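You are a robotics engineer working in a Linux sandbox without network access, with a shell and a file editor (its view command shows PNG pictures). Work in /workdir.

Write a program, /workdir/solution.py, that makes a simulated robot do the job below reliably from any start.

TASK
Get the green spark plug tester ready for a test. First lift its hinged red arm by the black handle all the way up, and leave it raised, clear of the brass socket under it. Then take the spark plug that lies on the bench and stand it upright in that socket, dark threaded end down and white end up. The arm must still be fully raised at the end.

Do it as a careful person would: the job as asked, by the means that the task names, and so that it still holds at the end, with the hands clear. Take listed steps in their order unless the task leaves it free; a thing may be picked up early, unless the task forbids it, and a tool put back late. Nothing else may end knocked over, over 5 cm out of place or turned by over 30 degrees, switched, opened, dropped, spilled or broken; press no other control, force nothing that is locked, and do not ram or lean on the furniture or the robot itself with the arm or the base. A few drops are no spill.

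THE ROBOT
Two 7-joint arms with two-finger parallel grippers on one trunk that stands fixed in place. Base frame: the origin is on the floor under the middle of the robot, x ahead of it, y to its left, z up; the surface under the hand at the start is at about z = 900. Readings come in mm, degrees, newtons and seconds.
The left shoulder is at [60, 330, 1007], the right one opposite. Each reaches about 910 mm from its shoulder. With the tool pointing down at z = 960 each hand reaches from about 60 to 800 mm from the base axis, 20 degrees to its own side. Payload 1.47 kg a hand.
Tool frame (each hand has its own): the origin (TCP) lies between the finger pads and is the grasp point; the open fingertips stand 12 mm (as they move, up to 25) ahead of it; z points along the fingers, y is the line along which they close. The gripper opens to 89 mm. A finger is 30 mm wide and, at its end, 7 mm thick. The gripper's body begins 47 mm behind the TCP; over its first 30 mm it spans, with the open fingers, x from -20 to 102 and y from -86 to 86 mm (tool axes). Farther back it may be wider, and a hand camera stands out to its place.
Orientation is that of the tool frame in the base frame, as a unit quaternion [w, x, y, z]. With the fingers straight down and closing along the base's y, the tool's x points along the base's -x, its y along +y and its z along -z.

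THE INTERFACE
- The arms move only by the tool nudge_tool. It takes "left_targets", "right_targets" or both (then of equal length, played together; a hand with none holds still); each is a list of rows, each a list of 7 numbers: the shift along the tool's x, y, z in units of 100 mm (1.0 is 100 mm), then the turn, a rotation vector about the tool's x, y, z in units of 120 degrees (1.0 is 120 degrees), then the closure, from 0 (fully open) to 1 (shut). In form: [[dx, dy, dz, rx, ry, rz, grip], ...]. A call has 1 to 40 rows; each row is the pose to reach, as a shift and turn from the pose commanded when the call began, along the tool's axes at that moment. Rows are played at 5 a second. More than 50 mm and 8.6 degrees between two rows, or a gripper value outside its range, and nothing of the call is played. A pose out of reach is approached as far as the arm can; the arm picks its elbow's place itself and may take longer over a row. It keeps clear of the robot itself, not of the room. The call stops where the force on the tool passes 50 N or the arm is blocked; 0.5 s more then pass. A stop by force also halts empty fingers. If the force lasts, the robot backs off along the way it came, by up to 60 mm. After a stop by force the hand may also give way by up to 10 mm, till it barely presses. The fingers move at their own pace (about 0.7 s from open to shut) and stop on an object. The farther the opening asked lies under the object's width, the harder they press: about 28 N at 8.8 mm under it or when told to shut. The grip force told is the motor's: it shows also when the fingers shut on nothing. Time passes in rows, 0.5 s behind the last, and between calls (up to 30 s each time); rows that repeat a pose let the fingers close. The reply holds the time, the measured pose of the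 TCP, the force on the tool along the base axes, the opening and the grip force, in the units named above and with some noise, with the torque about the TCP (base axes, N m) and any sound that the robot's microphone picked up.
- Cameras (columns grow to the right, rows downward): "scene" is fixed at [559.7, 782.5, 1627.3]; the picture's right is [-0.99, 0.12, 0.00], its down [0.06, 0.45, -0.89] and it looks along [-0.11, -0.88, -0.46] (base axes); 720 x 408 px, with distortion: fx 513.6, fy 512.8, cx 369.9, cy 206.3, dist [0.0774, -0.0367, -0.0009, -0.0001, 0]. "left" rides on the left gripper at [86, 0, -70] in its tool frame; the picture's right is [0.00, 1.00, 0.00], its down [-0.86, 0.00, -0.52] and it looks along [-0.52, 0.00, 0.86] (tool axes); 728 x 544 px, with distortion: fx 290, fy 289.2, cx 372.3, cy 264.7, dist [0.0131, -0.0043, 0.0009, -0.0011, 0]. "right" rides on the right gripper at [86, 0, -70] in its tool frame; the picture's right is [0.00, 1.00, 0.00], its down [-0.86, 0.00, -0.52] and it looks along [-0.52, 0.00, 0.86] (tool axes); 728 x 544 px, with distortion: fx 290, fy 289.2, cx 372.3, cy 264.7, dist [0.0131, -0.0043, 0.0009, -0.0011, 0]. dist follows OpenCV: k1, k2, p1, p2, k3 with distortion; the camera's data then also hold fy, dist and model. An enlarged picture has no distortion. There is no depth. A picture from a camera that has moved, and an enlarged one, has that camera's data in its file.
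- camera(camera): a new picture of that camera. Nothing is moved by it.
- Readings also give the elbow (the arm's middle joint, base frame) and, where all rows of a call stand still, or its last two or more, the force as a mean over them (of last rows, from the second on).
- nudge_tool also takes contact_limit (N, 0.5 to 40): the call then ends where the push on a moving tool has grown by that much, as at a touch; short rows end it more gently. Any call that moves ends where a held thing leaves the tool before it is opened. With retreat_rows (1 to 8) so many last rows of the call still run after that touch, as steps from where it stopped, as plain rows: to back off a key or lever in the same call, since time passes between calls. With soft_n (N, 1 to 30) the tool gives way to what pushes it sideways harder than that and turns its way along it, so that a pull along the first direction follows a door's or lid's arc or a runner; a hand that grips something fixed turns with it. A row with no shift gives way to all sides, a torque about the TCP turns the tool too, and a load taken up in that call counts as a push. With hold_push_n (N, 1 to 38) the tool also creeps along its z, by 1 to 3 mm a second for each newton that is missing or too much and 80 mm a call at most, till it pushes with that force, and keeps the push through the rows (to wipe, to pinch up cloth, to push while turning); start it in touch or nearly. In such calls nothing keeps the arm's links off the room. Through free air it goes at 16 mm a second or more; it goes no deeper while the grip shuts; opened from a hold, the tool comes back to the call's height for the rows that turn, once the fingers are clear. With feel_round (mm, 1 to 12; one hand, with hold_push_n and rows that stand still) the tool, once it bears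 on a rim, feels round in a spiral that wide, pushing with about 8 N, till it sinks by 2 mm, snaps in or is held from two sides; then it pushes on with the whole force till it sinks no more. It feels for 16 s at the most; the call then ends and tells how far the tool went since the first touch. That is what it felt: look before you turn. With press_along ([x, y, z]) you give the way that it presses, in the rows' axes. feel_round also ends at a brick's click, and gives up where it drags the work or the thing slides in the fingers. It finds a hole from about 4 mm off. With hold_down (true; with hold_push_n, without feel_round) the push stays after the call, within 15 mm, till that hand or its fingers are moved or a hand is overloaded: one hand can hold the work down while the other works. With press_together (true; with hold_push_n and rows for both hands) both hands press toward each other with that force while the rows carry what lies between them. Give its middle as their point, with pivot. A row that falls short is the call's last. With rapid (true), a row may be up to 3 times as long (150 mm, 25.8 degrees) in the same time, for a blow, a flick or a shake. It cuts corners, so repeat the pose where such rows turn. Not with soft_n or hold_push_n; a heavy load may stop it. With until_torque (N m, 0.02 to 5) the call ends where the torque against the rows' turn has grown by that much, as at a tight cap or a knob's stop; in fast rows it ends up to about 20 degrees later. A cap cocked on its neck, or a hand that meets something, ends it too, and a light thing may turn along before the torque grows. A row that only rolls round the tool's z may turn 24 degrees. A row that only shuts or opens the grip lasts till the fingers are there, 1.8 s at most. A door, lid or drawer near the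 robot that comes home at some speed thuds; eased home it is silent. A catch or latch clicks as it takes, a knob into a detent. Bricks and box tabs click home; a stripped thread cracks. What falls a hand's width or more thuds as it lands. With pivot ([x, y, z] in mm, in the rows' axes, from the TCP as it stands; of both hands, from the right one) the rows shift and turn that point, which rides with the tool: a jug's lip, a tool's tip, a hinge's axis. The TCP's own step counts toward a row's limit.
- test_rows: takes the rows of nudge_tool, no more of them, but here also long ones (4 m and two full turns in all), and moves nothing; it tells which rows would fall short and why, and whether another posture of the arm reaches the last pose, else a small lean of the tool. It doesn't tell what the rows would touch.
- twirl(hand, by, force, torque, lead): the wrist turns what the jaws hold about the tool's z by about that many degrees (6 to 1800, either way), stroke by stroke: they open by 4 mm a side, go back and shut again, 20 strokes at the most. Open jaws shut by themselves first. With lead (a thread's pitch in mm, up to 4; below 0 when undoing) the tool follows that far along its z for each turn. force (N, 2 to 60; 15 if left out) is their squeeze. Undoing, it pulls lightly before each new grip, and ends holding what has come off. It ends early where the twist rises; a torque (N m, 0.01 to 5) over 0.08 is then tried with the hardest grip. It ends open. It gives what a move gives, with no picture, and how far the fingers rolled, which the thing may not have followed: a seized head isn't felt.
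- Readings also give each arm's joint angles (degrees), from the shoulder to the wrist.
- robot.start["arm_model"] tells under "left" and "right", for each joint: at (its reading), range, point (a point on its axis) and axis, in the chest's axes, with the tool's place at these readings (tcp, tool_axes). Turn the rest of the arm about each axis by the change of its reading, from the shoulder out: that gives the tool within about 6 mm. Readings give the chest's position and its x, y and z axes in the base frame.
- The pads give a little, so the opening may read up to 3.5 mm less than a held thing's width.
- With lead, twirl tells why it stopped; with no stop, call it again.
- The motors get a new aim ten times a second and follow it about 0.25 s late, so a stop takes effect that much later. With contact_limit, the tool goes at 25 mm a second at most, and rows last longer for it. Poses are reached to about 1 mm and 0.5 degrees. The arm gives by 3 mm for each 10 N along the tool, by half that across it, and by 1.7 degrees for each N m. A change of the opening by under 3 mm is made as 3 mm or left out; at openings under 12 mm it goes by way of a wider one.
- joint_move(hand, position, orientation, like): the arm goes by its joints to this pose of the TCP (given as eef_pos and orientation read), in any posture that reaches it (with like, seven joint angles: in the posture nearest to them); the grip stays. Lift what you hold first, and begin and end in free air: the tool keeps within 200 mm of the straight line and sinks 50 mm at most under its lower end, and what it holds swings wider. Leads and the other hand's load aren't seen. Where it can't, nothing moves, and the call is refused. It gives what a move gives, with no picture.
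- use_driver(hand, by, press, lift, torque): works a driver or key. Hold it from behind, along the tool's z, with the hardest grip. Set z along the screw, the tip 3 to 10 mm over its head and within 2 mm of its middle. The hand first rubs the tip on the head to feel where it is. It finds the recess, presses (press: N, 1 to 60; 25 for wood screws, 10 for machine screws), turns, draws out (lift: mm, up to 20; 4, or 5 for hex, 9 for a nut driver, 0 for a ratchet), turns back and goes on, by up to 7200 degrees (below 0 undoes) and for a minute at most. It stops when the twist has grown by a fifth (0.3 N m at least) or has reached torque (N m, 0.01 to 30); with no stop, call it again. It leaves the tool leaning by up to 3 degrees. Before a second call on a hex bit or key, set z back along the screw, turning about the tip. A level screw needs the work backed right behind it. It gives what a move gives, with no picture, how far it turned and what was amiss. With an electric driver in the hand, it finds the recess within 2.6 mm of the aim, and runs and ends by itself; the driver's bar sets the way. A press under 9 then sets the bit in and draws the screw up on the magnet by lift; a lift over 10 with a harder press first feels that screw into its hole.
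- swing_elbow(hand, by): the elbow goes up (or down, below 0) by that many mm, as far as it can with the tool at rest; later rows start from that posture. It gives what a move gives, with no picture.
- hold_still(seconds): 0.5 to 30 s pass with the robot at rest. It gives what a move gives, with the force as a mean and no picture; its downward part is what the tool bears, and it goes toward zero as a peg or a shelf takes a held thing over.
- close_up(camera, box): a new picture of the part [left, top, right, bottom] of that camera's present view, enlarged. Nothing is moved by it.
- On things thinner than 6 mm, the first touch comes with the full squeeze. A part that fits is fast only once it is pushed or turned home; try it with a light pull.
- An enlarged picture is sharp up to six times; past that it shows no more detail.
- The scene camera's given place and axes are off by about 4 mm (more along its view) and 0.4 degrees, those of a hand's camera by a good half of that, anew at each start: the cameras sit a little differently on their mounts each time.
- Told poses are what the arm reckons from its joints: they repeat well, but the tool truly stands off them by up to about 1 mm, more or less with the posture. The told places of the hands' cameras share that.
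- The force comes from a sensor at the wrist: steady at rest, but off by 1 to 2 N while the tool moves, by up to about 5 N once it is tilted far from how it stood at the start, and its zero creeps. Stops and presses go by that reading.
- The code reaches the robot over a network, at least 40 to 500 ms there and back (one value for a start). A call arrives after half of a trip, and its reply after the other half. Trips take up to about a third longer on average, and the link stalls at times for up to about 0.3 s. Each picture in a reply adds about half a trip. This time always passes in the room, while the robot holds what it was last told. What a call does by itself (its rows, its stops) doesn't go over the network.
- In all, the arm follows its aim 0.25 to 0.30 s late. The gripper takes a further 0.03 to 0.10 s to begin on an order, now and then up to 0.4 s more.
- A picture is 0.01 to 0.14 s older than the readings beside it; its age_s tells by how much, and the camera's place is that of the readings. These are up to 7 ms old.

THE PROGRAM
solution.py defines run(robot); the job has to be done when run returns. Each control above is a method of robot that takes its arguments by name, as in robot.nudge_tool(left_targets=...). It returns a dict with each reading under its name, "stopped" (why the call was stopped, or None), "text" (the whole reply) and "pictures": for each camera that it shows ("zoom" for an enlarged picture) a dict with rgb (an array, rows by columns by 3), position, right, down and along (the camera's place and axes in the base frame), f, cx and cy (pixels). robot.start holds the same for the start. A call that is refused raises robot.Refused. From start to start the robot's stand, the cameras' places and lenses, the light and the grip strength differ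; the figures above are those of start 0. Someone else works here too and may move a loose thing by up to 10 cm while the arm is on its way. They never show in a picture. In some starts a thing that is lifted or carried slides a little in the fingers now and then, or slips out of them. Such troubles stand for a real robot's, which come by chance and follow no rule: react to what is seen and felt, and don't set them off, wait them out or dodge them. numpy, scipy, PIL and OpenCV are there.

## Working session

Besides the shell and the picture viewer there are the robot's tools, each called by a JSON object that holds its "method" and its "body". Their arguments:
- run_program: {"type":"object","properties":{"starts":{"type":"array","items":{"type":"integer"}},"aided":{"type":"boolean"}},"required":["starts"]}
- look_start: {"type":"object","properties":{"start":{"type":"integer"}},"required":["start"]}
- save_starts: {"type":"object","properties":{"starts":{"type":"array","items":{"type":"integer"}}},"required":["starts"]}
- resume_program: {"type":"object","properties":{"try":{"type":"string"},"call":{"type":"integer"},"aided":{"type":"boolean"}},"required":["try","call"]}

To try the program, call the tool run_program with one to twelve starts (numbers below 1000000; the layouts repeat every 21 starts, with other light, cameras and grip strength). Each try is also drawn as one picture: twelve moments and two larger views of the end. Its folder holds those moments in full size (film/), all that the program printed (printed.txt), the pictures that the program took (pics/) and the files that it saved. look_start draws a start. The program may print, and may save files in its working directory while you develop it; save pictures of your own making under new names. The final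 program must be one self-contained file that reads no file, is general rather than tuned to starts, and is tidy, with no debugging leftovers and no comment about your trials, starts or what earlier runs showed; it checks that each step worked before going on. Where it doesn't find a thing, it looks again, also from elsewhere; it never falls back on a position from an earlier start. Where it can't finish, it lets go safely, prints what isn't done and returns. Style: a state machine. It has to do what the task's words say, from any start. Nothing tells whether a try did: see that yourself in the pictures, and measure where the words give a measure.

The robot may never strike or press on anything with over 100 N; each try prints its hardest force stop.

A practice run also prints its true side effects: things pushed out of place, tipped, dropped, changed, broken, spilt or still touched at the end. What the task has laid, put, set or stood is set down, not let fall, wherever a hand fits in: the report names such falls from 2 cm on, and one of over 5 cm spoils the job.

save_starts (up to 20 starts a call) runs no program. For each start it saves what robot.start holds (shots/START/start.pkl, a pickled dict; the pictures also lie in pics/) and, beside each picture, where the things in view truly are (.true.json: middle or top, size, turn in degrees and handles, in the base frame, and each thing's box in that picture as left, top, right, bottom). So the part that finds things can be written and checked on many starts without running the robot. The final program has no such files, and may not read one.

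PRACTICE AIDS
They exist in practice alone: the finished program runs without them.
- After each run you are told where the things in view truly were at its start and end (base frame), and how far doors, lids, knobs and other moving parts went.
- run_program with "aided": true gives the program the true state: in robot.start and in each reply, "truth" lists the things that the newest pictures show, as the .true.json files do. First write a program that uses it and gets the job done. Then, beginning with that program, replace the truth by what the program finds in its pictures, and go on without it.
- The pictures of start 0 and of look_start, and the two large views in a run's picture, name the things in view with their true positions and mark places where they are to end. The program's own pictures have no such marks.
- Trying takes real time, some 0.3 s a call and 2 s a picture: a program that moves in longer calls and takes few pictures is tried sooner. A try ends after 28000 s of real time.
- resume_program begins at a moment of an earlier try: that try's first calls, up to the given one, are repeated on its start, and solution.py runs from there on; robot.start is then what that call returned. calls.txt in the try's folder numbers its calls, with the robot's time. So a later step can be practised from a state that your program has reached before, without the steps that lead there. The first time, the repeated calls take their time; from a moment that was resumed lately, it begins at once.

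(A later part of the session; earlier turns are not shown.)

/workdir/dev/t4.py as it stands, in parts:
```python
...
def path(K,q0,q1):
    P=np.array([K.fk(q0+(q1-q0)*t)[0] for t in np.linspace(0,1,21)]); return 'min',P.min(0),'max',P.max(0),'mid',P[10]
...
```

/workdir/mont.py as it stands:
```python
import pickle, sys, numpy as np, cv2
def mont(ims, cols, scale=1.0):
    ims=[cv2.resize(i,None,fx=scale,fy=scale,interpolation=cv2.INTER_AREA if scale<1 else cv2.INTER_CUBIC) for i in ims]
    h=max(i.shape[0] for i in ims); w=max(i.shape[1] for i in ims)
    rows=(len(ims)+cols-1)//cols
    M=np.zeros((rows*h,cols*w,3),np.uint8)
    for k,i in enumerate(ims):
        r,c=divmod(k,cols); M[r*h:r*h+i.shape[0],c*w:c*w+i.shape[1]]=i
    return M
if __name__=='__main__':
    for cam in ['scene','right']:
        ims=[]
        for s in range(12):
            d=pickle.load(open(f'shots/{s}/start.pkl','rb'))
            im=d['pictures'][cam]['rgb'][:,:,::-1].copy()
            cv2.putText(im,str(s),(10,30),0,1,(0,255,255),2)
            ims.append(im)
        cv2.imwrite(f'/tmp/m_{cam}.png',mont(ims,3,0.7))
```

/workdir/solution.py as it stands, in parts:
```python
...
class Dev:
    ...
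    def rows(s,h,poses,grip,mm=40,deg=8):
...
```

```bash
cd /workdir/dev; cat > aided.py <<'E'
import numpy as np, cv2, pickle
from scipy.spatial.transform import Rotation as Rot
UP=np.array([0,0,1.])
def unit(v):
    v=np.asarray(v,float); return v/np.linalg.norm(v)
def frame(z,x):
    z=unit(z); x=np.asarray(x,float); x=unit(x-z*(x@z)); return np.column_stack([x,np.cross(z,x),z])
def Z(yaw,pit=0):
    y,p=np.radians([yaw,pit]); return np.array([np.cos(p)*np.cos(y),np.cos(p)*np.sin(y),np.sin(p)])
def level(yaw,pit=0): return frame(Z(yaw,pit),UP)
def q2R(q): return Rot.from_quat([q[1],q[2],q[3],q[0]]).as_matrix()
def R2q(R):
    q=Rot.from_matrix(R).as_quat(); return [float(q[3]),float(q[0]),float(q[1]),float(q[2])]
class Lost(Exception): pass
class Dev:
    def __init__(s,robot):
        s.r=robot; s.last=robot.start; s.grip={'left':0.,'right':0.}; s.n=0; s.T={}; s.mount={}
        for h in s.grip:
            p,R=s.pose(h); c=robot.start['pictures'][h]
            s.mount[h]=(R.T@(c['position']-p),R.T@np.column_stack([c['right'],c['down'],c['along']]),c)
        s.note(robot.start)
    def note(s,r):
        for t in r.get('truth',[]): s.T[t['name']]=t
    def pose(s,h): return np.array(s.last[h+'_eef_pos'],float), q2R(s.last[h+'_orientation'])
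    def log(s,w,h):
        L=s.last; s.note(L); t=s.T['spark plug']
        print(f"{L['clock']:6.1f} {w} {h} p",L[h+'_eef_pos'],'F',L[h+'_ft_force'],'gap',L[h+'_finger_gap'],'q',[round(v) for v in L[h+'_joint angles']],'plug',t['centre'],t['yaw'],t['tilt'],'arm',s.T['plug lead arm']['now'],(L['stopped'] or '')[:70])
        if 'left the tool' in (L['stopped'] or ''): raise Lost
    def go(s,h,poses,grip=None,mm=30,deg=7,hold=0,base=None,**kw):
        if grip is not None: s.grip[h]=grip
        p0,R0=base or s.pose(h); p,R=p0,R0; rows=[]
        for (p1,R1) in poses:
            p1=np.asarray(p1,float); rv=Rot.from_matrix(R.T@R1).as_rotvec()
            n=max(1,int(np.ceil(max(np.linalg.norm(p1-p)/mm,np.degrees(np.linalg.norm(rv))/deg))))
            for k in range(1,n+1):
                pk=p+(p1-p)*k/n; Rk=R@Rot.from_rotvec(rv*k/n).as_matrix()
                rows.append([float(v) for v in [*(R0.T@(pk-p0)/100),*(np.degrees(Rot.from_matrix(R0.T@Rk).as_rotvec())/120),s.grip[h]]])
            p,R=p1,R1
        s.last=s.r.nudge_tool(**{h+'_targets':rows+[rows[-1]]*hold},**kw); s.log('go',h); return s.last
    def jump(s,h,p,R,like):
        s.last=s.r.joint_move(hand=h,position=[float(v) for v in p],orientation=R2q(R),like=[float(v) for v in like]); s.log('jump',h)
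    def look(s,h,name,P=None,rad=None):
        if P is None: r=s.r.camera(camera=h); pic=r['pictures'][h]
        else:
            p,R=s.pose(h); t,M,c=s.mount[h]; v=(R@M).T@(P-p-R@t)
            u,w=c['cx']+c['f']*v[0]/v[2],c['cy']+c['f']*v[1]/v[2]; hh=max(46,c['f']*rad/v[2]); hw=hh*4/3
            u=np.clip(u,hw,728-hw); w=np.clip(w,hh,544-hh)
            r=s.r.close_up(camera=h,box=[int(u-hw),int(w-hh),int(u+hw),int(w+hh)]); pic=r['pictures']['zoom']
        s.note(r); s.n+=1
        pickle.dump(dict(pic=pic,truth=dict(s.T),pose={k:s.pose(k) for k in s.grip},hand=h,gap=s.last['right_finger_gap']),open(f'v{s.n:02d}_{name}.pkl','wb'))
def plug_axis(t):
    y=np.radians(t['yaw']); return np.array([-np.sin(y),np.cos(y),0])
def run(robot):
    d=Dev(robot); W,V='right','left'
    piv=np.array(d.T['plug lead arm']['pivot']); S=np.array(d.T['plug tester socket']['top'])
    B=[15,10,20,110,-130,55,130]; D=[0,10,18,108,120,45,-130]
    park=(S+[-250,300,240],level(-40))
    d.jump(V,*park,D)
    mid=piv+[-70,0,0]
    d.jump(W,mid+[-220,-80,90],level(10,-8),B); d.look(W,'plate',mid,100)
    d.go(W,[(mid+[-220,50,90],level(-5,-8))]); d.look(W,'plate',mid,100)
    def P(a,r=135,back=19,lat=0):
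        R=level(0,5+7*a/95); t=np.radians(a)
        return piv+r*np.array([-np.cos(t),0,np.sin(t)])-back*R[:,2]+4*R[:,0]+[0,lat,0],R
    p,R=P(0)
    d.go(W,[(p+[-50,0,10],R)],grip=0.1); d.go(W,[(p,R)],mm=10)
    d.go(W,[(p,R)],grip=0.6,hold=3)
    r,lat,prev=135,0,P(0)
    a0=0
    for a in (8,20,32,44,56,68,78,86):
        F=np.array(d.last[W+'_ft_force']); t=np.radians(a0)
        r+=F@[-np.cos(t),0,np.sin(t)]/5; lat+=F[1]/7
        d.go(W,[P((a+a0)/2,r,lat=lat),P(a,r,lat=lat)],mm=7,hold=2,base=prev); prev=P(a,r,lat=lat); a0=a
    print('r',r,'lat',lat)
    d.go(W,[P(a,r,lat=lat) for a in (90,95,100,104)],mm=2,contact_limit=6,base=prev)
    d.go(W,[d.pose(W)],grip=0.1,hold=3)
    p,R=d.pose(W); d.go(W,[(p-R[:,2]*60,R)],mm=8); d.go(W,[(S+[-220,-40,200],level(10,0))],mm=20)
    d.look(V,'raised',piv+[0,0,70],110); d.look(W,'raised',piv+[0,0,70],110)
    for attempt in range(4):
      try:
        d.jump(W,[450,-50,1230],frame(-UP,[-1,0,0]),[40,5,0,70,0,100,-140]); d.go(W,[d.pose(W)],grip=0,hold=3)
        d.look(W,'survey'); d.look(V,'survey'); d.look('scene','survey')
        t=d.T['spark plug']; C=np.array(t['centre']); w=plug_axis(t); R=frame(-UP,w)
        j1=np.degrees(np.arctan2(C[1]+330,C[0]-60)); j7=(j1-np.degrees(np.arctan2(w[1],w[0]))+180)%360-180
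        d.jump(W,C-40*w+[0,0,130],R,[j1,8,0,96,0,76,j7]); d.look(W,'over',C,130)
        for k in range(3):
            t=d.T['spark plug']; C=np.array(t['centre']); w=plug_axis(t); R=frame(-UP,w); G=C+20*w
            d.go(W,[(G+[0,0,60],R)],grip=0.5,mm=25); d.look(W,'near',C,70)
            if np.linalg.norm(np.array(d.T['spark plug']['centre'])-C)<2: break
        d.go(W,[(G+[0,0,28],R)],mm=8,contact_limit=5); d.go(W,[(G+[0,0,8],R)],mm=2,contact_limit=4)
        p=d.pose(W)[0]+[0,0,2.5]
        d.go(W,[(p,R)]); d.look(W,'down',C,60)
        d.go(W,[(p,R)],grip=1,hold=2)
        off=R.T@(np.array(d.T['spark plug']['centre'])-d.pose(W)[0]); print('off',off)
        d.go(W,[(p+[0,0,110],R)],mm=20)
        R2=level(50)
        d.jump(W,S-R2[:,2]*150+[0,0,130],R2,D); d.look(W,'stage',S+[0,0,45],70); 
        d.look(W,'held',d.pose(W)[0]+R2@off,50)
        T=S+[0,0,40]-R2@off
        d.go(V,[(S-Z(-40)*150+[0,0,90],level(-40,-3))])
        d.go(W,[(T+[0,0,55],R2)],mm=20)
        d.look(V,'hover',S+[0,0,65],80); d.look(W,'hover',d.pose(W)[0]+R2@off,50)
        e=np.array(d.T['spark plug']['centre'])-(S+[0,0,95]); print('hover error',e,d.T['spark plug'])
        T=d.pose(W)[0]-e-[0,0,55]
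        d.go(W,[(T+[0,0,55],R2)])
        d.go(W,[(T+[0,0,6],R2)],mm=4,contact_limit=4); d.go(W,[(T+[0,0,-6],R2)],mm=1,contact_limit=3)
        d.look(V,'seated',S+[0,0,55],70)
        d.go(W,[d.pose(W)],grip=0.55,hold=2)
        p,R=d.pose(W); d.go(W,[(p-R[:,2]*40,R)],mm=8); d.go(W,[(S-R2[:,2]*150+[0,0,100],R2)],grip=0)
        d.look(V,'end',S+[0,0,50],60); d.look(W,'end',S+[0,0,50],60)
        d.go(V,[park]); d.look(V,'raised',piv+[0,0,70],110)
        print('END',d.T['spark plug']); return
      except Lost:
        print('LOST at',d.pose(W)[0]); robot.hold_still(seconds=1.5)
        p,R=d.pose(W); d.go(W,[(np.array([min(p[0],620),p[1],max(p[2],1150)]),R)]); d.go(V,[park])
E
cp aided.py ../solution.py
```

```text
(no output)
```

{"method": "run_program", "body": {"starts": [0,1,2,3], "aided": true}}

```text
start 0: the program ran to its end; ended at 88 s after 55 calls; force stops 0; side effects: none; picture: runs/008_start0/film.png
truly, at the start (base frame, mm): plug lead arm middle [742.0, 0.0, 1108.0], turned to -0.0 degrees (shut 0.0, open 95.0); spark plug middle [350.0, 40.0, 909.0], turned 0.0 degrees; plug tester socket top [720.0, 0.0, 1020.0], turned -90.0 degrees
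truly, at the end (base frame, mm): plug lead arm middle [815.0, 0.0, 1177.0], turned to 95.0 degrees (shut 0.0, open 95.0); spark plug middle [720.0, 0.0, 1060.0], turned 20.0 degrees; plug tester socket top [720.0, 0.0, 1020.0], turned -90.0 degrees; spark test button middle [647.0, -70.0, 945.0], slid to -0.0 (shut 0.0, open 5.0); tail bulb middle [550.0, -200.0, 925.0], turned 0.0 degrees; plug blast button middle [647.0, 70.0, 945.0], slid to -0.0 (shut 0.0, open 5.0); bulb tester dial middle [656.0, -310.0, 955.0], turned to 0.0 degrees (shut 0.0, open 120.0); bolt middle [516.0, -241.0, 906.0], turned -16.0 degrees; amber bulb middle [550.0, -310.0, 925.0], turned 0.0 degrees; bulb test button middle [657.0, -410.0, 945.0], slid to -0.0 (shut 0.0, open 5.0); bolt middle [537.0, -379.0, 906.0], turned -40.0 degrees; spanner middle [973.0, -150.0, 1207.0], turned 180.0 degrees; steel parts tray middle [550.0, 320.0, 910.0], turned -90.0 degrees; spanner middle [973.0, -293.0, 1207.0], turned 180.0 degrees; tank sealer tin middle [823.0, 316.0, 1500.0], turned -83.0 degrees; carburettor middle [533.0, 581.0, 941.0], turned -91.0 degrees
truly, parts that move: plug lead arm turns from 0 (shut) to 95 (open) degrees: -0 at the start, -0 to 95 on the way, 95 at the end; plug blast button slides from 0 (shut) to 5 (open) mm: -0 at the start, -0 to -0 on the way, -0 at the end; spark test button slides from 0 (shut) to 5 (open) mm: -0 at the start, -0 to -0 on the way, -0 at the end; bulb tester dial turns from 0 (shut) to 120 (open) degrees: 0 at the start, 0 to 0 on the way, 0 at the end; bulb test button slides from 0 (shut) to 5 (open) mm: -0 at the start, -0 to -0 on the way, -0 at the end
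1, 59.9, 924.0] F [-0.2, -0.3, 0.6] gap 45.2 q [47, 6, 6, 118, -1, 57, -36] plug [350.0, 40.0, 909.0] 0.0 90 arm 95.0 stopped in row 9 (right hand): the force on the tool changed by as muc
  61.2 go right p [350.0, 59.9, 926.1] F [0.0, -0.1, -0.4] gap 44.8 q [47, 5, 6, 118, -1, 57, -36] plug [350.0, 40.0, 909.0] 0.0 90 arm 95.0 
  63.1 go right p [350.3, 60.0, 926.6] F [0.2, 0.0, -0.3] gap 12.0 q [47, 6, 6, 117, 0, 57, -36] plug [351.0, 40.0, 909.0] 0.0 90 arm 95.0 
off [-20.    0.7  17.6]
  65.0 go right p [349.2, 59.9, 1037.1] F [-0.1, 0.2, -0.7] gap 12.0 q [46, 1, 7, 104, -1, 75, -36] plug [350.0, 40.0, 1020.0] -1.0 90 arm 95.0 
  68.2 jump right p [623.7, -115.7, 1149.9] F [-0.6, -0.8, 0.2] gap 12.0 q [3, -4, 7, 124, 121, 49, -132] plug [635.0, -103.0, 1131.0] 20.0 0 arm 95.0 
  71.1 go left p [605.1, 95.5, 1110.3] F [-0.2, 0.1, 0.7] gap 88.7 q [-16, -8, 33, 130, 140, 39, -143] plug [635.0, -102.0, 1130.0] 20.0 0 arm 95.0 
  73.2 go right p [708.0, -13.0, 1135.3] F [-0.8, -0.5, 0.1] gap 12.0 q [10, 17, 11, 99, 127, 37, -137] plug [719.0, 0.0, 1116.0] 20.0 0 arm 95.0 
hover error [-1.  0.  0.] {'name': 'spark plug', 'centre': [719.0, 0.0, 1115.0], 'size': [21.0, 18.0, 80.0], 'yaw': 20.0, 'tilt': 0, 'foot_top_z': [1075.0, 1155.0]}
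  74.3 go right p [708.7, -11.8, 1134.4] F [-0.5, -0.7, -0.1] gap 12.0 q [10, 18, 12, 99, 127, 37, -137] plug [720.0, 1.0, 1115.0] 20.0 0 arm 95.0 
  77.5 go right p [708.9, -14.0, 1087.0] F [-0.5, -0.7, 0.1] gap 12.0 q [10, 20, 11, 102, 131, 41, -143] plug [720.0, -1.0, 1067.0] 20.0 0 arm 95.0 
  80.5 go right p [709.0, -12.8, 1079.5] F [-0.1, -0.5, 1.3] gap 12.0 q [10, 21, 11, 102, 132, 42, -144] plug [720.0, 0.0, 1060.0] 20.0 0 arm 95.0 stopped in row 12 (right hand): the force on the tool changed by as mu
  82.3 go right p [708.9, -12.8, 1079.6] F [-0.5, -0.7, 0.8] gap 40.5 q [10, 21, 11, 102, 132, 42, -144] plug [720.0, 0.0, 1060.0] 20.0 0 arm 95.0 
  84.0 go right p [682.7, -44.0, 1078.9] F [-0.5, -0.7, 0.6] gap 40.5 q [8, 15, 10, 111, 131, 46, -144] plug [720.0, 0.0, 1060.0] 20.0 0 arm 95.0 
  85.4 go right p [624.1, -115.4, 1119.7] F [-0.5, -0.8, 0.7] gap 88.7 q [3, -2, 6, 126, 123, 52, -136] plug [720.0, 0.0, 1060.0] 20.0 0 arm 95.0 
  88.3 go left p [469.8, 300.2, 1260.2] F [-0.6, 0.1, 0.8] gap 88.7 q [-20, -44, -1, 143, 94, 62, -101] plug [720.0, 0.0, 1060.0] 20.0 0 arm 95.0 
END {'name': 'spark plug', 'centre': [720.0, 0.0, 1060.0], 'size': [21.0, 18.0, 80.0], 'yaw': 20.0, 'tilt': 0, 'foot_top_z': [1020.0, 1100.0]}

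start 1: the program ran to its end; ended at 93 s after 55 calls; force stops 0; side effects: none; picture: runs/008_start1/film.png
truly, at the start (base frame, mm): plug lead arm middle [792.0, 0.0, 1108.0], turned to -0.0 degrees (shut 0.0, open 95.0); spark plug middle [400.0, 40.0, 909.0], turned 0.0 degrees; plug tester socket top [770.0, 0.0, 1020.0], turned -90.0 degrees
truly, at the end (base frame, mm): plug lead arm middle [865.0, 0.0, 1177.0], turned to 95.0 degrees (shut 0.0, open 95.0); spark plug middle [770.0, 1.0, 1060.0], turned 20.0 degrees; plug tester socket top [770.0, 0.0, 1020.0], turned -90.0 degrees; spark test button middle [697.0, -70.0, 945.0], slid to -0.0 (shut 0.0, open 5.0); tail bulb middle [600.0, -200.0, 925.0], turned 0.0 degrees; plug blast button middle [697.0, 70.0, 945.0], slid to -0.0 (shut 0.0, open 5.0); bulb tester dial middle [706.0, -310.0, 955.0], turned to 0.0 degrees (shut 0.0, open 120.0); bolt middle [566.0, -241.0, 906.0], turned -16.0 degrees; amber bulb middle [600.0, -310.0, 925.0], turned 0.0 degrees; bulb test button middle [707.0, -410.0, 945.0], slid to -0.0 (shut 0.0, open 5.0); bolt middle [587.0, -379.0, 906.0], turned -40.0 degrees; spanner middle [1023.0, -150.0, 1207.0], turned 180.0 degrees; steel parts tray middle [600.0, 320.0, 910.0], turned -90.0 degrees; spanner middle [1023.0, -293.0, 1207.0], turned 180.0 degrees; tank sealer tin middle [873.0, 316.0, 1500.0], turned -83.0 degrees; carburettor middle [583.0, 581.0, 941.0], turned -91.0 degrees
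truly, parts that move: plug lead arm turns from 0 (shut) to 95 (open) degrees: -0 at the start, -0 to 95 on the way, 95 at the end; plug blast button slides from 0 (shut) to 5 (open) mm: -0 at the start, -0 to -0 on the way, -0 at the end; spark test button slides from 0 (shut) to 5 (open) mm: -0 at the start, -0 to -0 on the way, -0 at the end; bulb tester dial turns from 0 (shut) to 120 (open) degrees: 0 at the start, 0 to 0 on the way, 0 at the end; bulb test button slides from 0 (shut) to 5 (open) mm: -0 at the start, -0 to -0 on the way, -0 at the end
5.0 
  62.3 go right p [400.6, 60.8, 923.8] F [0.3, -0.2, 1.0] gap 43.9 q [46, 12, 3, 110, -1, 58, -40] plug [400.0, 40.0, 909.0] 0.0 90 arm 95.0 stopped in row 11 (right hand): the force on the tool changed by as mu
  64.0 go right p [400.5, 60.6, 925.8] F [0.1, 0.2, 0.3] gap 43.9 q [46, 11, 3, 110, -1, 59, -40] plug [400.0, 40.0, 909.0] 0.0 90 arm 95.0 
  65.5 go right p [400.5, 60.6, 925.8] F [0.0, 0.0, 0.2] gap 11.7 q [46, 11, 3, 110, -1, 59, -40] plug [400.0, 40.0, 909.0] -1.0 90 arm 95.0 
off [-20.6  -0.5  16.8]
  67.4 go right p [400.5, 59.6, 1035.9] F [0.3, 0.0, -0.6] gap 11.7 q [45, 7, 4, 97, 0, 76, -41] plug [400.0, 39.0, 1019.0] 1.0 89 arm 95.0 
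  70.8 jump right p [673.3, -115.6, 1149.7] F [0.5, 0.3, -0.3] gap 11.7 q [6, 5, 2, 114, 119, 49, -130] plug [684.0, -103.0, 1129.0] 20.0 0 arm 95.0 
  74.1 go left p [655.0, 96.1, 1110.5] F [-0.1, 0.1, -0.1] gap 88.9 q [0, 2, 17, 119, 137, 36, -145] plug [684.0, -103.0, 1129.0] 20.0 0 arm 95.0 
  76.2 go right p [759.9, -12.2, 1134.7] F [0.5, 0.2, -0.3] gap 11.7 q [14, 27, 6, 86, 121, 37, -131] plug [771.0, 0.0, 1114.0] 20.0 0 arm 95.0 
hover error [ 1.  0. -1.] {'name': 'spark plug', 'centre': [771.0, 0.0, 1114.0], 'size': [21.0, 18.0, 80.0], 'yaw': 20.0, 'tilt': 0, 'foot_top_z': [1074.0, 1154.0]}
  77.6 go right p [758.6, -13.4, 1136.1] F [0.5, 0.1, -0.2] gap 11.7 q [14, 26, 6, 86, 121, 36, -130] plug [769.0, -1.0, 1115.0] 20.0 0 arm 95.0 
  80.9 go right p [759.2, -11.8, 1086.6] F [0.7, 0.3, -0.3] gap 11.7 q [14, 29, 6, 89, 127, 40, -137] plug [770.0, 1.0, 1066.0] 20.0 0 arm 95.0 
  83.7 go right p [759.2, -11.9, 1080.9] F [1.0, 0.3, 0.8] gap 11.7 q [14, 30, 6, 90, 127, 41, -138] plug [770.0, 1.0, 1060.0] 20.0 0 arm 95.0 stopped in row 10 (right hand): the force on the tool changed by as mu
  85.6 go right p [759.2, -11.9, 1080.9] F [0.5, 0.4, 0.2] gap 40.3 q [14, 30, 6, 90, 127, 41, -138] plug [770.0, 1.0, 1060.0] 20.0 0 arm 95.0 
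  87.5 go right p [733.3, -42.8, 1080.8] F [0.2, 0.3, 0.4] gap 40.3 q [11, 23, 5, 99, 127, 45, -139] plug [770.0, 1.0, 1060.0] 20.0 0 arm 95.0 
  89.2 go right p [673.5, -115.0, 1120.6] F [0.7, -0.1, 0.6] gap 88.9 q [6, 7, 3, 116, 121, 51, -134] plug [770.0, 1.0, 1060.0] 20.0 0 arm 95.0 
  92.3 go left p [519.9, 301.0, 1260.0] F [0.1, 0.2, -0.1] gap 88.9 q [-11, -33, -5, 136, 96, 55, -106] plug [770.0, 1.0, 1060.0] 20.0 0 arm 95.0 
END {'name': 'spark plug', 'centre': [770.0, 1.0, 1060.0], 'size': [21.0, 18.0, 80.0], 'yaw': 20.0, 'tilt': 0, 'foot_top_z': [1020.0, 1100.0]}

start 2: the program ran to its end; ended at 93 s after 55 calls; force stops 0; side effects: none; picture: runs/008_start2/film.png
truly, at the start (base frame, mm): plug lead arm middle [792.0, -50.0, 1108.0], turned to -0.0 degrees (shut 0.0, open 95.0); spark plug middle [400.0, -10.0, 909.0], turned 0.0 degrees; plug tester socket top [770.0, -50.0, 1020.0], turned -90.0 degrees; ball bearing middle [369.0, 507.0, 907.0], turned 147.0 degrees; gearwheel middle [459.0, 506.0, 914.0], turned 107.0 degrees; steel parts tray middle [600.0, 270.0, 910.0], turned -90.0 degrees; carburettor middle [583.0, 531.0, 941.0], turned -91.0 degrees
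truly, at the end (base frame, mm): plug lead arm middle [865.0, -50.0, 1177.0], turned to 95.0 degrees (shut 0.0, open 95.0); spark plug middle [770.0, -50.0, 1060.0], turned 20.0 degrees; plug tester socket top [770.0, -50.0, 1020.0], turned -90.0 degrees; spark test button middle [697.0, -120.0, 945.0], slid to -0.0 (shut 0.0, open 5.0); tail bulb middle [600.0, -250.0, 925.0], turned 0.0 degrees; plug blast button middle [697.0, 20.0, 945.0], slid to -0.0 (shut 0.0, open 5.0); bulb tester dial middle [706.0, -360.0, 955.0], turned to 0.0 degrees (shut 0.0, open 120.0); bolt middle [566.0, -291.0, 906.0], turned -16.0 degrees; amber bulb middle [600.0, -360.0, 925.0], turned 0.0 degrees; bulb test button middle [707.0, -460.0, 945.0], slid to -0.0 (shut 0.0, open 5.0); bolt middle [587.0, -429.0, 906.0], turned -40.0 degrees; spanner middle [1023.0, -200.0, 1207.0], turned 180.0 degrees; steel parts tray middle [600.0, 270.0, 910.0], turned -90.0 degrees; spanner middle [1023.0, -343.0, 1207.0], turned 180.0 degrees; tank sealer tin middle [873.0, 266.0, 1500.0], turned -83.0 degrees; carburettor middle [583.0, 531.0, 941.0], turned -91.0 degrees
truly, parts that move: plug lead arm turns from 0 (shut) to 95 (open) degrees: -0 at the start, -0 to 95 on the way, 95 at the end; plug blast button slides from 0 (shut) to 5 (open) mm: -0 at the start, -0 to -0 on the way, -0 at the end; spark test button slides from 0 (shut) to 5 (open) mm: -0 at the start, -0 to -0 on the way, -0 at the end; bulb tester dial turns from 0 (shut) to 120 (open) degrees: 0 at the start, 0 to 0 on the way, 0 at the end; bulb test button slides from 0 (shut) to 5 (open) mm: -0 at the start, -0 to -0 on the way, -0 at the end
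23.6] F [-0.2, -0.4, 0.8] gap 44.0 q [41, 5, 4, 119, 0, 56, -45] plug [400.0, -10.0, 909.0] 0.0 90 arm 95.0 stopped in row 9 (right hand): the force on the tool changed by as muc
  63.7 go right p [400.1, 9.7, 925.8] F [-0.1, -0.2, 0.2] gap 44.0 q [41, 4, 4, 119, 0, 57, -45] plug [400.0, -10.0, 909.0] 0.0 90 arm 95.0 
  65.7 go right p [400.1, 9.5, 926.7] F [-0.1, -0.4, -0.2] gap 11.9 q [40, 4, 4, 119, 0, 57, -45] plug [400.0, -10.0, 909.0] 1.0 90 arm 95.0 
off [-19.5  -0.1  17.7]
  67.6 go right p [400.4, 10.3, 1035.5] F [0.0, -0.3, -0.7] gap 11.9 q [40, 0, 5, 105, 0, 74, -45] plug [401.0, -9.0, 1018.0] 0.0 90 arm 95.0 
  70.9 jump right p [673.5, -165.3, 1149.5] F [-1.5, -1.3, -0.2] gap 11.9 q [-2, 4, 4, 116, 114, 54, -127] plug [685.0, -153.0, 1130.0] 20.0 0 arm 95.0 
  74.0 go left p [655.1, 45.9, 1110.8] F [1.3, -0.5, 1.3] gap 88.8 q [4, 6, 19, 114, 145, 31, -152] plug [685.0, -152.0, 1131.0] 20.0 0 arm 95.0 
  76.2 go right p [759.7, -63.7, 1134.6] F [-1.5, -1.2, 0.4] gap 11.9 q [2, 24, 15, 91, 117, 40, -130] plug [771.0, -51.0, 1115.0] 20.0 0 arm 95.0 
hover error [ 1. -1. -1.] {'name': 'spark plug', 'centre': [771.0, -51.0, 1114.0], 'size': [21.0, 18.0, 80.0], 'yaw': 20.0, 'tilt': 0, 'foot_top_z': [1074.0, 1154.0]}
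  77.5 go right p [757.8, -62.5, 1135.0] F [-1.5, -1.7, -0.1] gap 11.9 q [2, 24, 15, 91, 117, 39, -130] plug [769.0, -50.0, 1116.0] 20.0 0 arm 95.0 
  80.8 go right p [758.9, -63.3, 1086.4] F [-1.4, -1.6, 0.0] gap 11.9 q [1, 27, 15, 93, 120, 43, -137] plug [770.0, -50.0, 1067.0] 21.0 0 arm 95.0 
  83.9 go right p [758.7, -62.5, 1079.2] F [-1.2, -1.4, 1.1] gap 11.9 q [1, 28, 14, 94, 121, 43, -138] plug [770.0, -50.0, 1060.0] 20.0 0 arm 95.0 stopped in row 12 (right hand): the force on the tool changed by as mu
  85.8 go right p [758.7, -62.5, 1079.2] F [-1.4, -1.6, 0.2] gap 40.5 q [1, 28, 14, 94, 121, 43, -138] plug [770.0, -50.0, 1060.0] 20.0 0 arm 95.0 
  87.5 go right p [733.2, -93.4, 1079.5] F [-1.7, -1.6, 0.4] gap 40.5 q [-2, 22, 14, 102, 121, 47, -139] plug [770.0, -50.0, 1060.0] 20.0 0 arm 95.0 
  89.0 go right p [673.1, -164.8, 1119.3] F [-1.7, -1.6, 0.4] gap 88.8 q [-8, 6, 11, 117, 116, 55, -132] plug [770.0, -50.0, 1060.0] 20.0 0 arm 95.0 
  92.2 go left p [519.2, 250.0, 1259.4] F [1.1, -0.7, 1.4] gap 88.8 q [-4, -36, -1, 137, 101, 46, -106] plug [770.0, -50.0, 1060.0] 20.0 0 arm 95.0 
END {'name': 'spark plug', 'centre': [770.0, -50.0, 1060.0], 'size': [21.0, 18.0, 80.0], 'yaw': 20.0, 'tilt': 0, 'foot_top_z': [1020.0, 1100.0]}

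start 3: the program ran to its end; ended at 112 s after 55 calls; force stops 0; side effects: none; picture: runs/008_start3/film.png
truly, at the start (base frame, mm): plug lead arm middle [742.0, 0.0, 1108.0], turned to -0.0 degrees (shut 0.0, open 95.0); spark plug middle [350.0, 40.0, 909.0], turned 0.0 degrees; plug tester socket top [720.0, 0.0, 1020.0], turned -90.0 degrees
truly, at the end (base frame, mm): plug lead arm middle [815.0, 0.0, 1177.0], turned to 95.0 degrees (shut 0.0, open 95.0); spark plug middle [720.0, 1.0, 1060.0], turned 26.0 degrees; plug tester socket top [720.0, 0.0, 1020.0], turned -90.0 degrees; spark test button middle [647.0, -70.0, 945.0], slid to -0.0 (shut 0.0, open 5.0); tail bulb middle [550.0, -200.0, 925.0], turned 0.0 degrees; plug blast button middle [647.0, 70.0, 945.0], slid to -0.0 (shut 0.0, open 5.0); bulb tester dial middle [656.0, -310.0, 955.0], turned to 0.0 degrees (shut 0.0, open 120.0); bolt middle [516.0, -241.0, 906.0], turned -16.0 degrees; amber bulb middle [550.0, -310.0, 925.0], turned 0.0 degrees; bulb test button middle [657.0, -410.0, 945.0], slid to -0.0 (shut 0.0, open 5.0); bolt middle [537.0, -379.0, 906.0], turned -40.0 degrees; spanner middle [973.0, -150.0, 1207.0], turned 180.0 degrees; steel parts tray middle [550.0, 320.0, 910.0], turned -90.0 degrees; spanner middle [973.0, -293.0, 1207.0], turned 180.0 degrees; tank sealer tin middle [823.0, 316.0, 1500.0], turned -83.0 degrees; carburettor middle [533.0, 581.0, 941.0], turned -91.0 degrees
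truly, parts that move: plug lead arm turns from 0 (shut) to 95 (open) degrees: -0 at the start, -0 to 95 on the way, 95 at the end; plug blast button slides from 0 (shut) to 5 (open) mm: -0 at the start, -0 to -0 on the way, -0 at the end; spark test button slides from 0 (shut) to 5 (open) mm: -0 at the start, -0 to -0 on the way, -0 at the end; bulb tester dial turns from 0 (shut) to 120 (open) degrees: 0 at the start, 0 to 0 on the way, 0 at the end; bulb test button slides from 0 (shut) to 5 (open) mm: -0 at the start, -0 to -0 on the way, -0 at the end
right p [349.9, 60.2, 923.9] F [-0.5, -0.2, 0.8] gap 43.9 q [48, 6, 6, 117, 0, 57, -37] plug [350.0, 40.0, 909.0] 0.0 90 arm 95.0 stopped in row 10 (right hand): the force on the tool changed by as mu
  76.8 go right p [350.2, 60.3, 925.8] F [-0.2, 0.1, 0.1] gap 43.9 q [48, 6, 6, 117, -1, 57, -36] plug [350.0, 40.0, 909.0] 0.0 90 arm 95.0 
  79.0 go right p [350.2, 60.1, 926.9] F [-0.1, -0.1, -0.1] gap 11.9 q [48, 6, 6, 117, -1, 57, -36] plug [350.0, 40.0, 909.0] 0.0 90 arm 95.0 
off [-20.1  -0.2  17.9]
  81.2 go right p [349.4, 60.0, 1036.4] F [-0.2, 0.3, -0.7] gap 11.9 q [47, 1, 6, 104, 0, 75, -37] plug [349.0, 39.0, 1019.0] 0.0 90 arm 95.0 
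  84.7 jump right p [623.6, -115.9, 1149.9] F [0.0, -0.1, -1.0] gap 11.9 q [6, -4, 3, 124, 120, 49, -131] plug [635.0, -102.0, 1130.0] 23.0 1 arm 95.0 
  88.9 go left p [605.3, 96.1, 1110.3] F [0.2, -0.2, 0.0] gap 88.7 q [-16, -8, 33, 130, 141, 39, -144] plug [635.0, -102.0, 1130.0] 23.0 1 arm 95.0 
  91.4 go right p [708.9, -13.4, 1135.6] F [0.2, -0.3, -1.0] gap 11.9 q [9, 17, 12, 99, 127, 37, -137] plug [720.0, 0.0, 1116.0] 23.0 1 arm 95.0 
hover error [1. 0. 0.] {'name': 'spark plug', 'centre': [721.0, 0.0, 1115.0], 'size': [21.0, 18.0, 80.0], 'yaw': 23.0, 'tilt': 1, 'foot_top_z': [1075.0, 1155.0]}
  93.8 go right p [707.7, -13.3, 1135.2] F [0.3, 0.0, -1.0] gap 11.9 q [9, 17, 12, 99, 127, 37, -137] plug [719.0, 0.0, 1115.0] 23.0 1 arm 95.0 
  97.4 go right p [708.5, -14.6, 1086.4] F [0.2, -0.1, -1.1] gap 11.9 q [9, 20, 12, 102, 130, 41, -143] plug [720.0, -1.0, 1066.0] 23.0 1 arm 95.0 
 100.5 go right p [707.9, -13.3, 1080.3] F [0.6, 0.0, 0.3] gap 11.6 q [9, 21, 12, 102, 132, 41, -145] plug [719.0, 0.0, 1060.0] 26.0 1 arm 95.0 stopped in row 11 (right hand): the force on the tool changed by as mu
 102.8 go right p [707.9, -13.3, 1080.4] F [0.4, -0.1, -0.4] gap 40.5 q [9, 21, 12, 102, 132, 41, -145] plug [720.0, 1.0, 1060.0] 26.0 0 arm 95.0 
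 105.2 go right p [682.1, -44.0, 1079.8] F [0.2, -0.1, -0.4] gap 40.5 q [7, 15, 11, 111, 131, 46, -144] plug [720.0, 1.0, 1060.0] 26.0 0 arm 95.0 
 107.0 go right p [623.4, -114.3, 1120.3] F [-0.2, -0.3, -0.5] gap 88.4 q [2, -2, 8, 126, 123, 51, -136] plug [720.0, 1.0, 1060.0] 26.0 0 arm 95.0 
 111.2 go left p [469.6, 299.8, 1260.6] F [0.3, 0.0, 0.0] gap 88.7 q [-20, -44, -1, 143, 94, 62, -101] plug [720.0, 1.0, 1060.0] 26.0 0 arm 95.0 
END {'name': 'spark plug', 'centre': [720.0, 1.0, 1060.0], 'size': [21.0, 18.0, 80.0], 'yaw': 26.0, 'tilt': 0, 'foot_top_z': [1020.0, 1100.0]}
```

```bash
cd /workdir; cat > dev/showv.py <<'E'
import sys,pickle,cv2,numpy as np,os
sys.path.insert(0,'/workdir')
from mont import mont
out,cols,scale=sys.argv[1],int(sys.argv[2]),float(sys.argv[3])
ims=[]
for f in sys.argv[4:]:
    r=pickle.load(open(f,'rb')); im=r['pic']['rgb'][:,:,::-1].copy()
    cv2.putText(im,f.split('/')[-2][4:]+' '+os.path.basename(f)[:-4]+' '+r['hand'][0],(8,30),0,0.9,(0,255,255),2); ims.append(im)
cv2.imwrite(out,mont(ims,cols,scale))
E
python3 dev/showv.py /tmp/a.png 4 0.55 runs/008_start2/v*.pkl; sed -n 5,19p runs/008_start2/printed.txt | cut -c1-200
```

```text
  15.3 go right p [705.5, -50.8, 1110.9] F [-1.1, -1.1, 0.6] gap 79.9 q [26, 16, 6, 108, -137, 49, 144] plug [400.0, -10.0, 909.0] 0.0 90 arm -0.0 
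  16.8 go right p [705.9, -49.6, 1111.9] F [-0.7, -1.5, 0.2] gap 48.1 q [26, 16, 6, 108, -137, 49, 144] plug [400.0, -10.0, 909.0] 0.0 90 arm 0.0 
  18.8 go right p [707.0, -49.5, 1130.7] F [-1.2, -1.6, -1.2] gap 48.1 q [25, 15, 6, 106, -136, 47, 142] plug [400.0, -10.0, 909.0] 0.0 90 arm 8.2 
  21.1 go right p [714.1, -49.7, 1157.4] F [1.0, -0.4, -2.4] gap 48.1 q [25, 15, 6, 103, -136, 46, 140] plug [400.0, -10.0, 909.0] 0.0 90 arm 20.4 
  23.4 go right p [726.6, -49.5, 1182.5] F [-0.6, -1.3, -2.4] gap 48.1 q [24, 16, 6, 98, -135, 43, 138] plug [400.0, -10.0, 909.0] 0.0 90 arm 32.5 
  25.3 go right p [743.8, -49.6, 1203.8] F [-0.8, -0.5, -2.2] gap 48.1 q [23, 18, 5, 93, -134, 41, 136] plug [400.0, -10.0, 909.0] 0.0 90 arm 44.4 
  27.2 go right p [764.8, -49.4, 1221.3] F [-1.8, -0.7, -2.5] gap 48.1 q [22, 21, 5, 86, -134, 38, 133] plug [400.0, -10.0, 909.0] 0.0 90 arm 56.1 
  29.5 go right p [789.8, -49.4, 1234.3] F [-3.0, 0.7, -2.6] gap 48.1 q [21, 26, 5, 78, -133, 35, 131] plug [400.0, -10.0, 909.0] 0.0 90 arm 68.1 
  31.5 go right p [811.9, -49.4, 1240.9] F [-3.2, 0.7, -2.3] gap 48.1 q [21, 31, 5, 70, -131, 34, 129] plug [400.0, -10.0, 909.0] 0.0 90 arm 78.3 
  33.4 go right p [831.0, -49.4, 1243.1] F [-1.0, -1.0, -1.9] gap 48.1 q [20, 36, 5, 63, -132, 32, 128] plug [400.0, -10.0, 909.0] 0.0 90 arm 85.8 
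r 133.8615384055057 lat -0.6571428571428571
  37.0 go right p [854.8, -49.2, 1243.0] F [-3.7, 0.0, -1.3] gap 48.1 q [19, 43, 6, 52, -130, 30, 124] plug [400.0, -10.0, 909.0] 0.0 90 arm 95.0 stopped in row 15 (right hand): the force on the tool 
  38.9 go right p [854.8, -49.6, 1242.7] F [-1.5, -1.3, 0.2] gap 79.7 q [19, 43, 6, 52, -130, 30, 124] plug [400.0, -10.0, 909.0] 0.0 90 arm 95.0 
  41.2 go right p [795.7, -49.8, 1230.0] F [-1.7, -1.8, 0.1] gap 79.7 q [22, 28, 5, 77, -136, 38, 134] plug [400.0, -10.0, 909.0] 0.0 90 arm 95.0 
  44.5 go right p [550.2, -90.5, 1218.8] F [-1.4, -1.4, 0.1] gap 79.7 q [22, -21, 6, 128, -132, 24, 137] plug [400.0, -10.0, 909.0] 0.0 90 arm 95.0 
```

View /tmp/a.png

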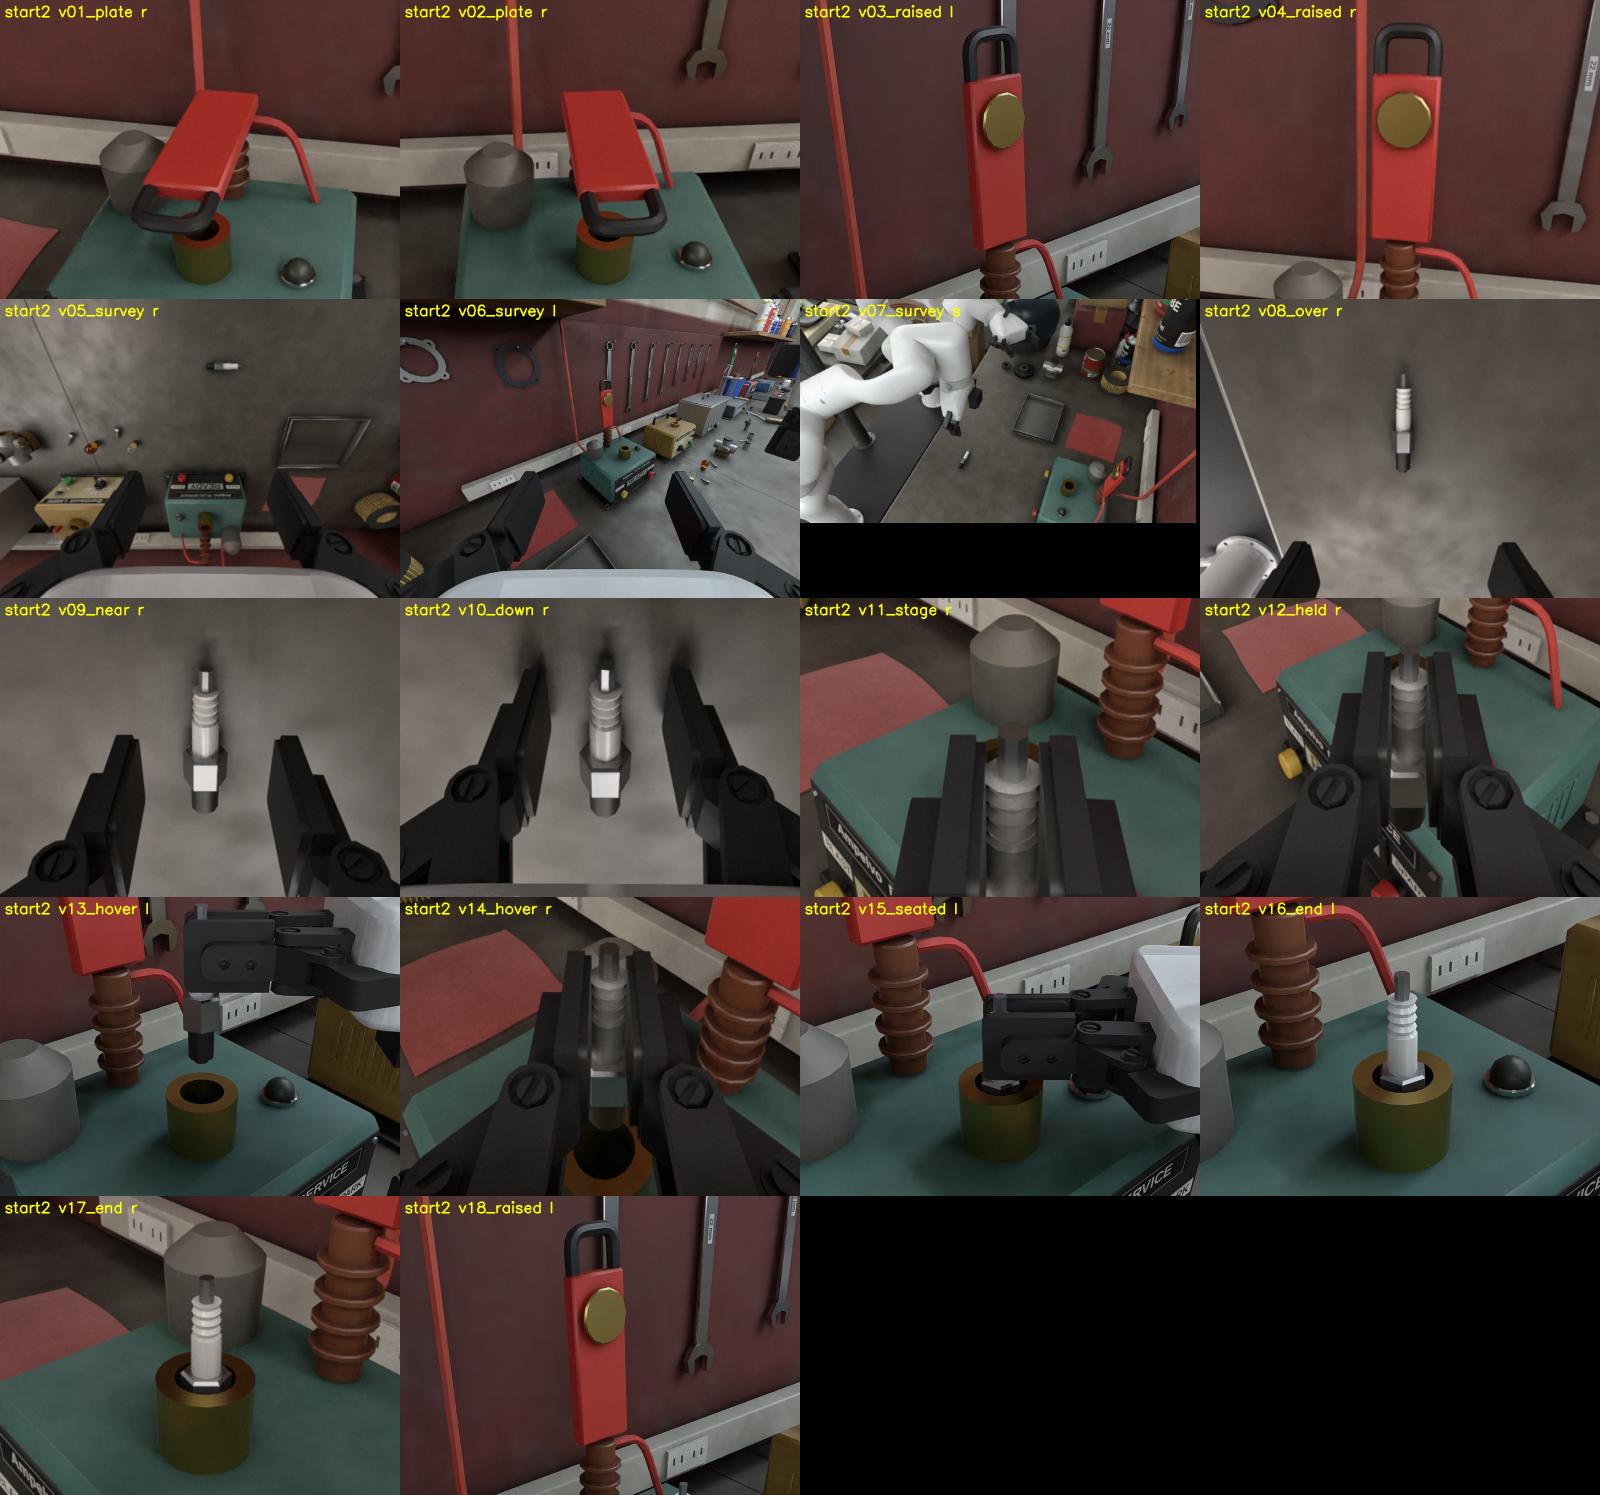

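```bash
cd /workdir/dev; python3 - <<'E'
s=open('aided.py').read()
s=s.replace("class Lost(Exception): pass","class Lost(Exception): pass\nsay=print\ndef print(*a):\n    with open('log.txt','a') as f: say(*a,file=f)")
s=s.replace("S-R2[:,2]*150+[0,0,130],R2,D); d.look(W,'stage',S+[0,0,45],70); ","S-R2[:,2]*200+[0,0,90],R2,D); d.look(W,'stage',S+[0,0,5],75); ")
s=s.replace("d.go(W,[(T+[0,0,55],R2)],mm=20)","d.go(W,[(T+[0,0,55]-R2[:,2]*80,R2),(T+[0,0,55],R2)],mm=20)")
s=s.replace("d.go(V,[(S-Z(-40)*150+[0,0,90],level(-40,-3))])","d.go(V,[(S-Z(-40)*150+[0,0,110],level(-40,-8))])")
s=s.replace("[450,-50,1230]","[370,-50,1240]")
s=s.replace("print('LOST at',d.pose(W)[0]);","say('LOST at',d.pose(W)[0],d.last['clock']);")
s=s.replace("print('END',d.T['spark plug']); return","say('END tilt',d.T['spark plug']['tilt'],'redo',k); return")
open('aided.py','w').write(s)
E
cp aided.py ../solution.py
```

```text
(no output)
```

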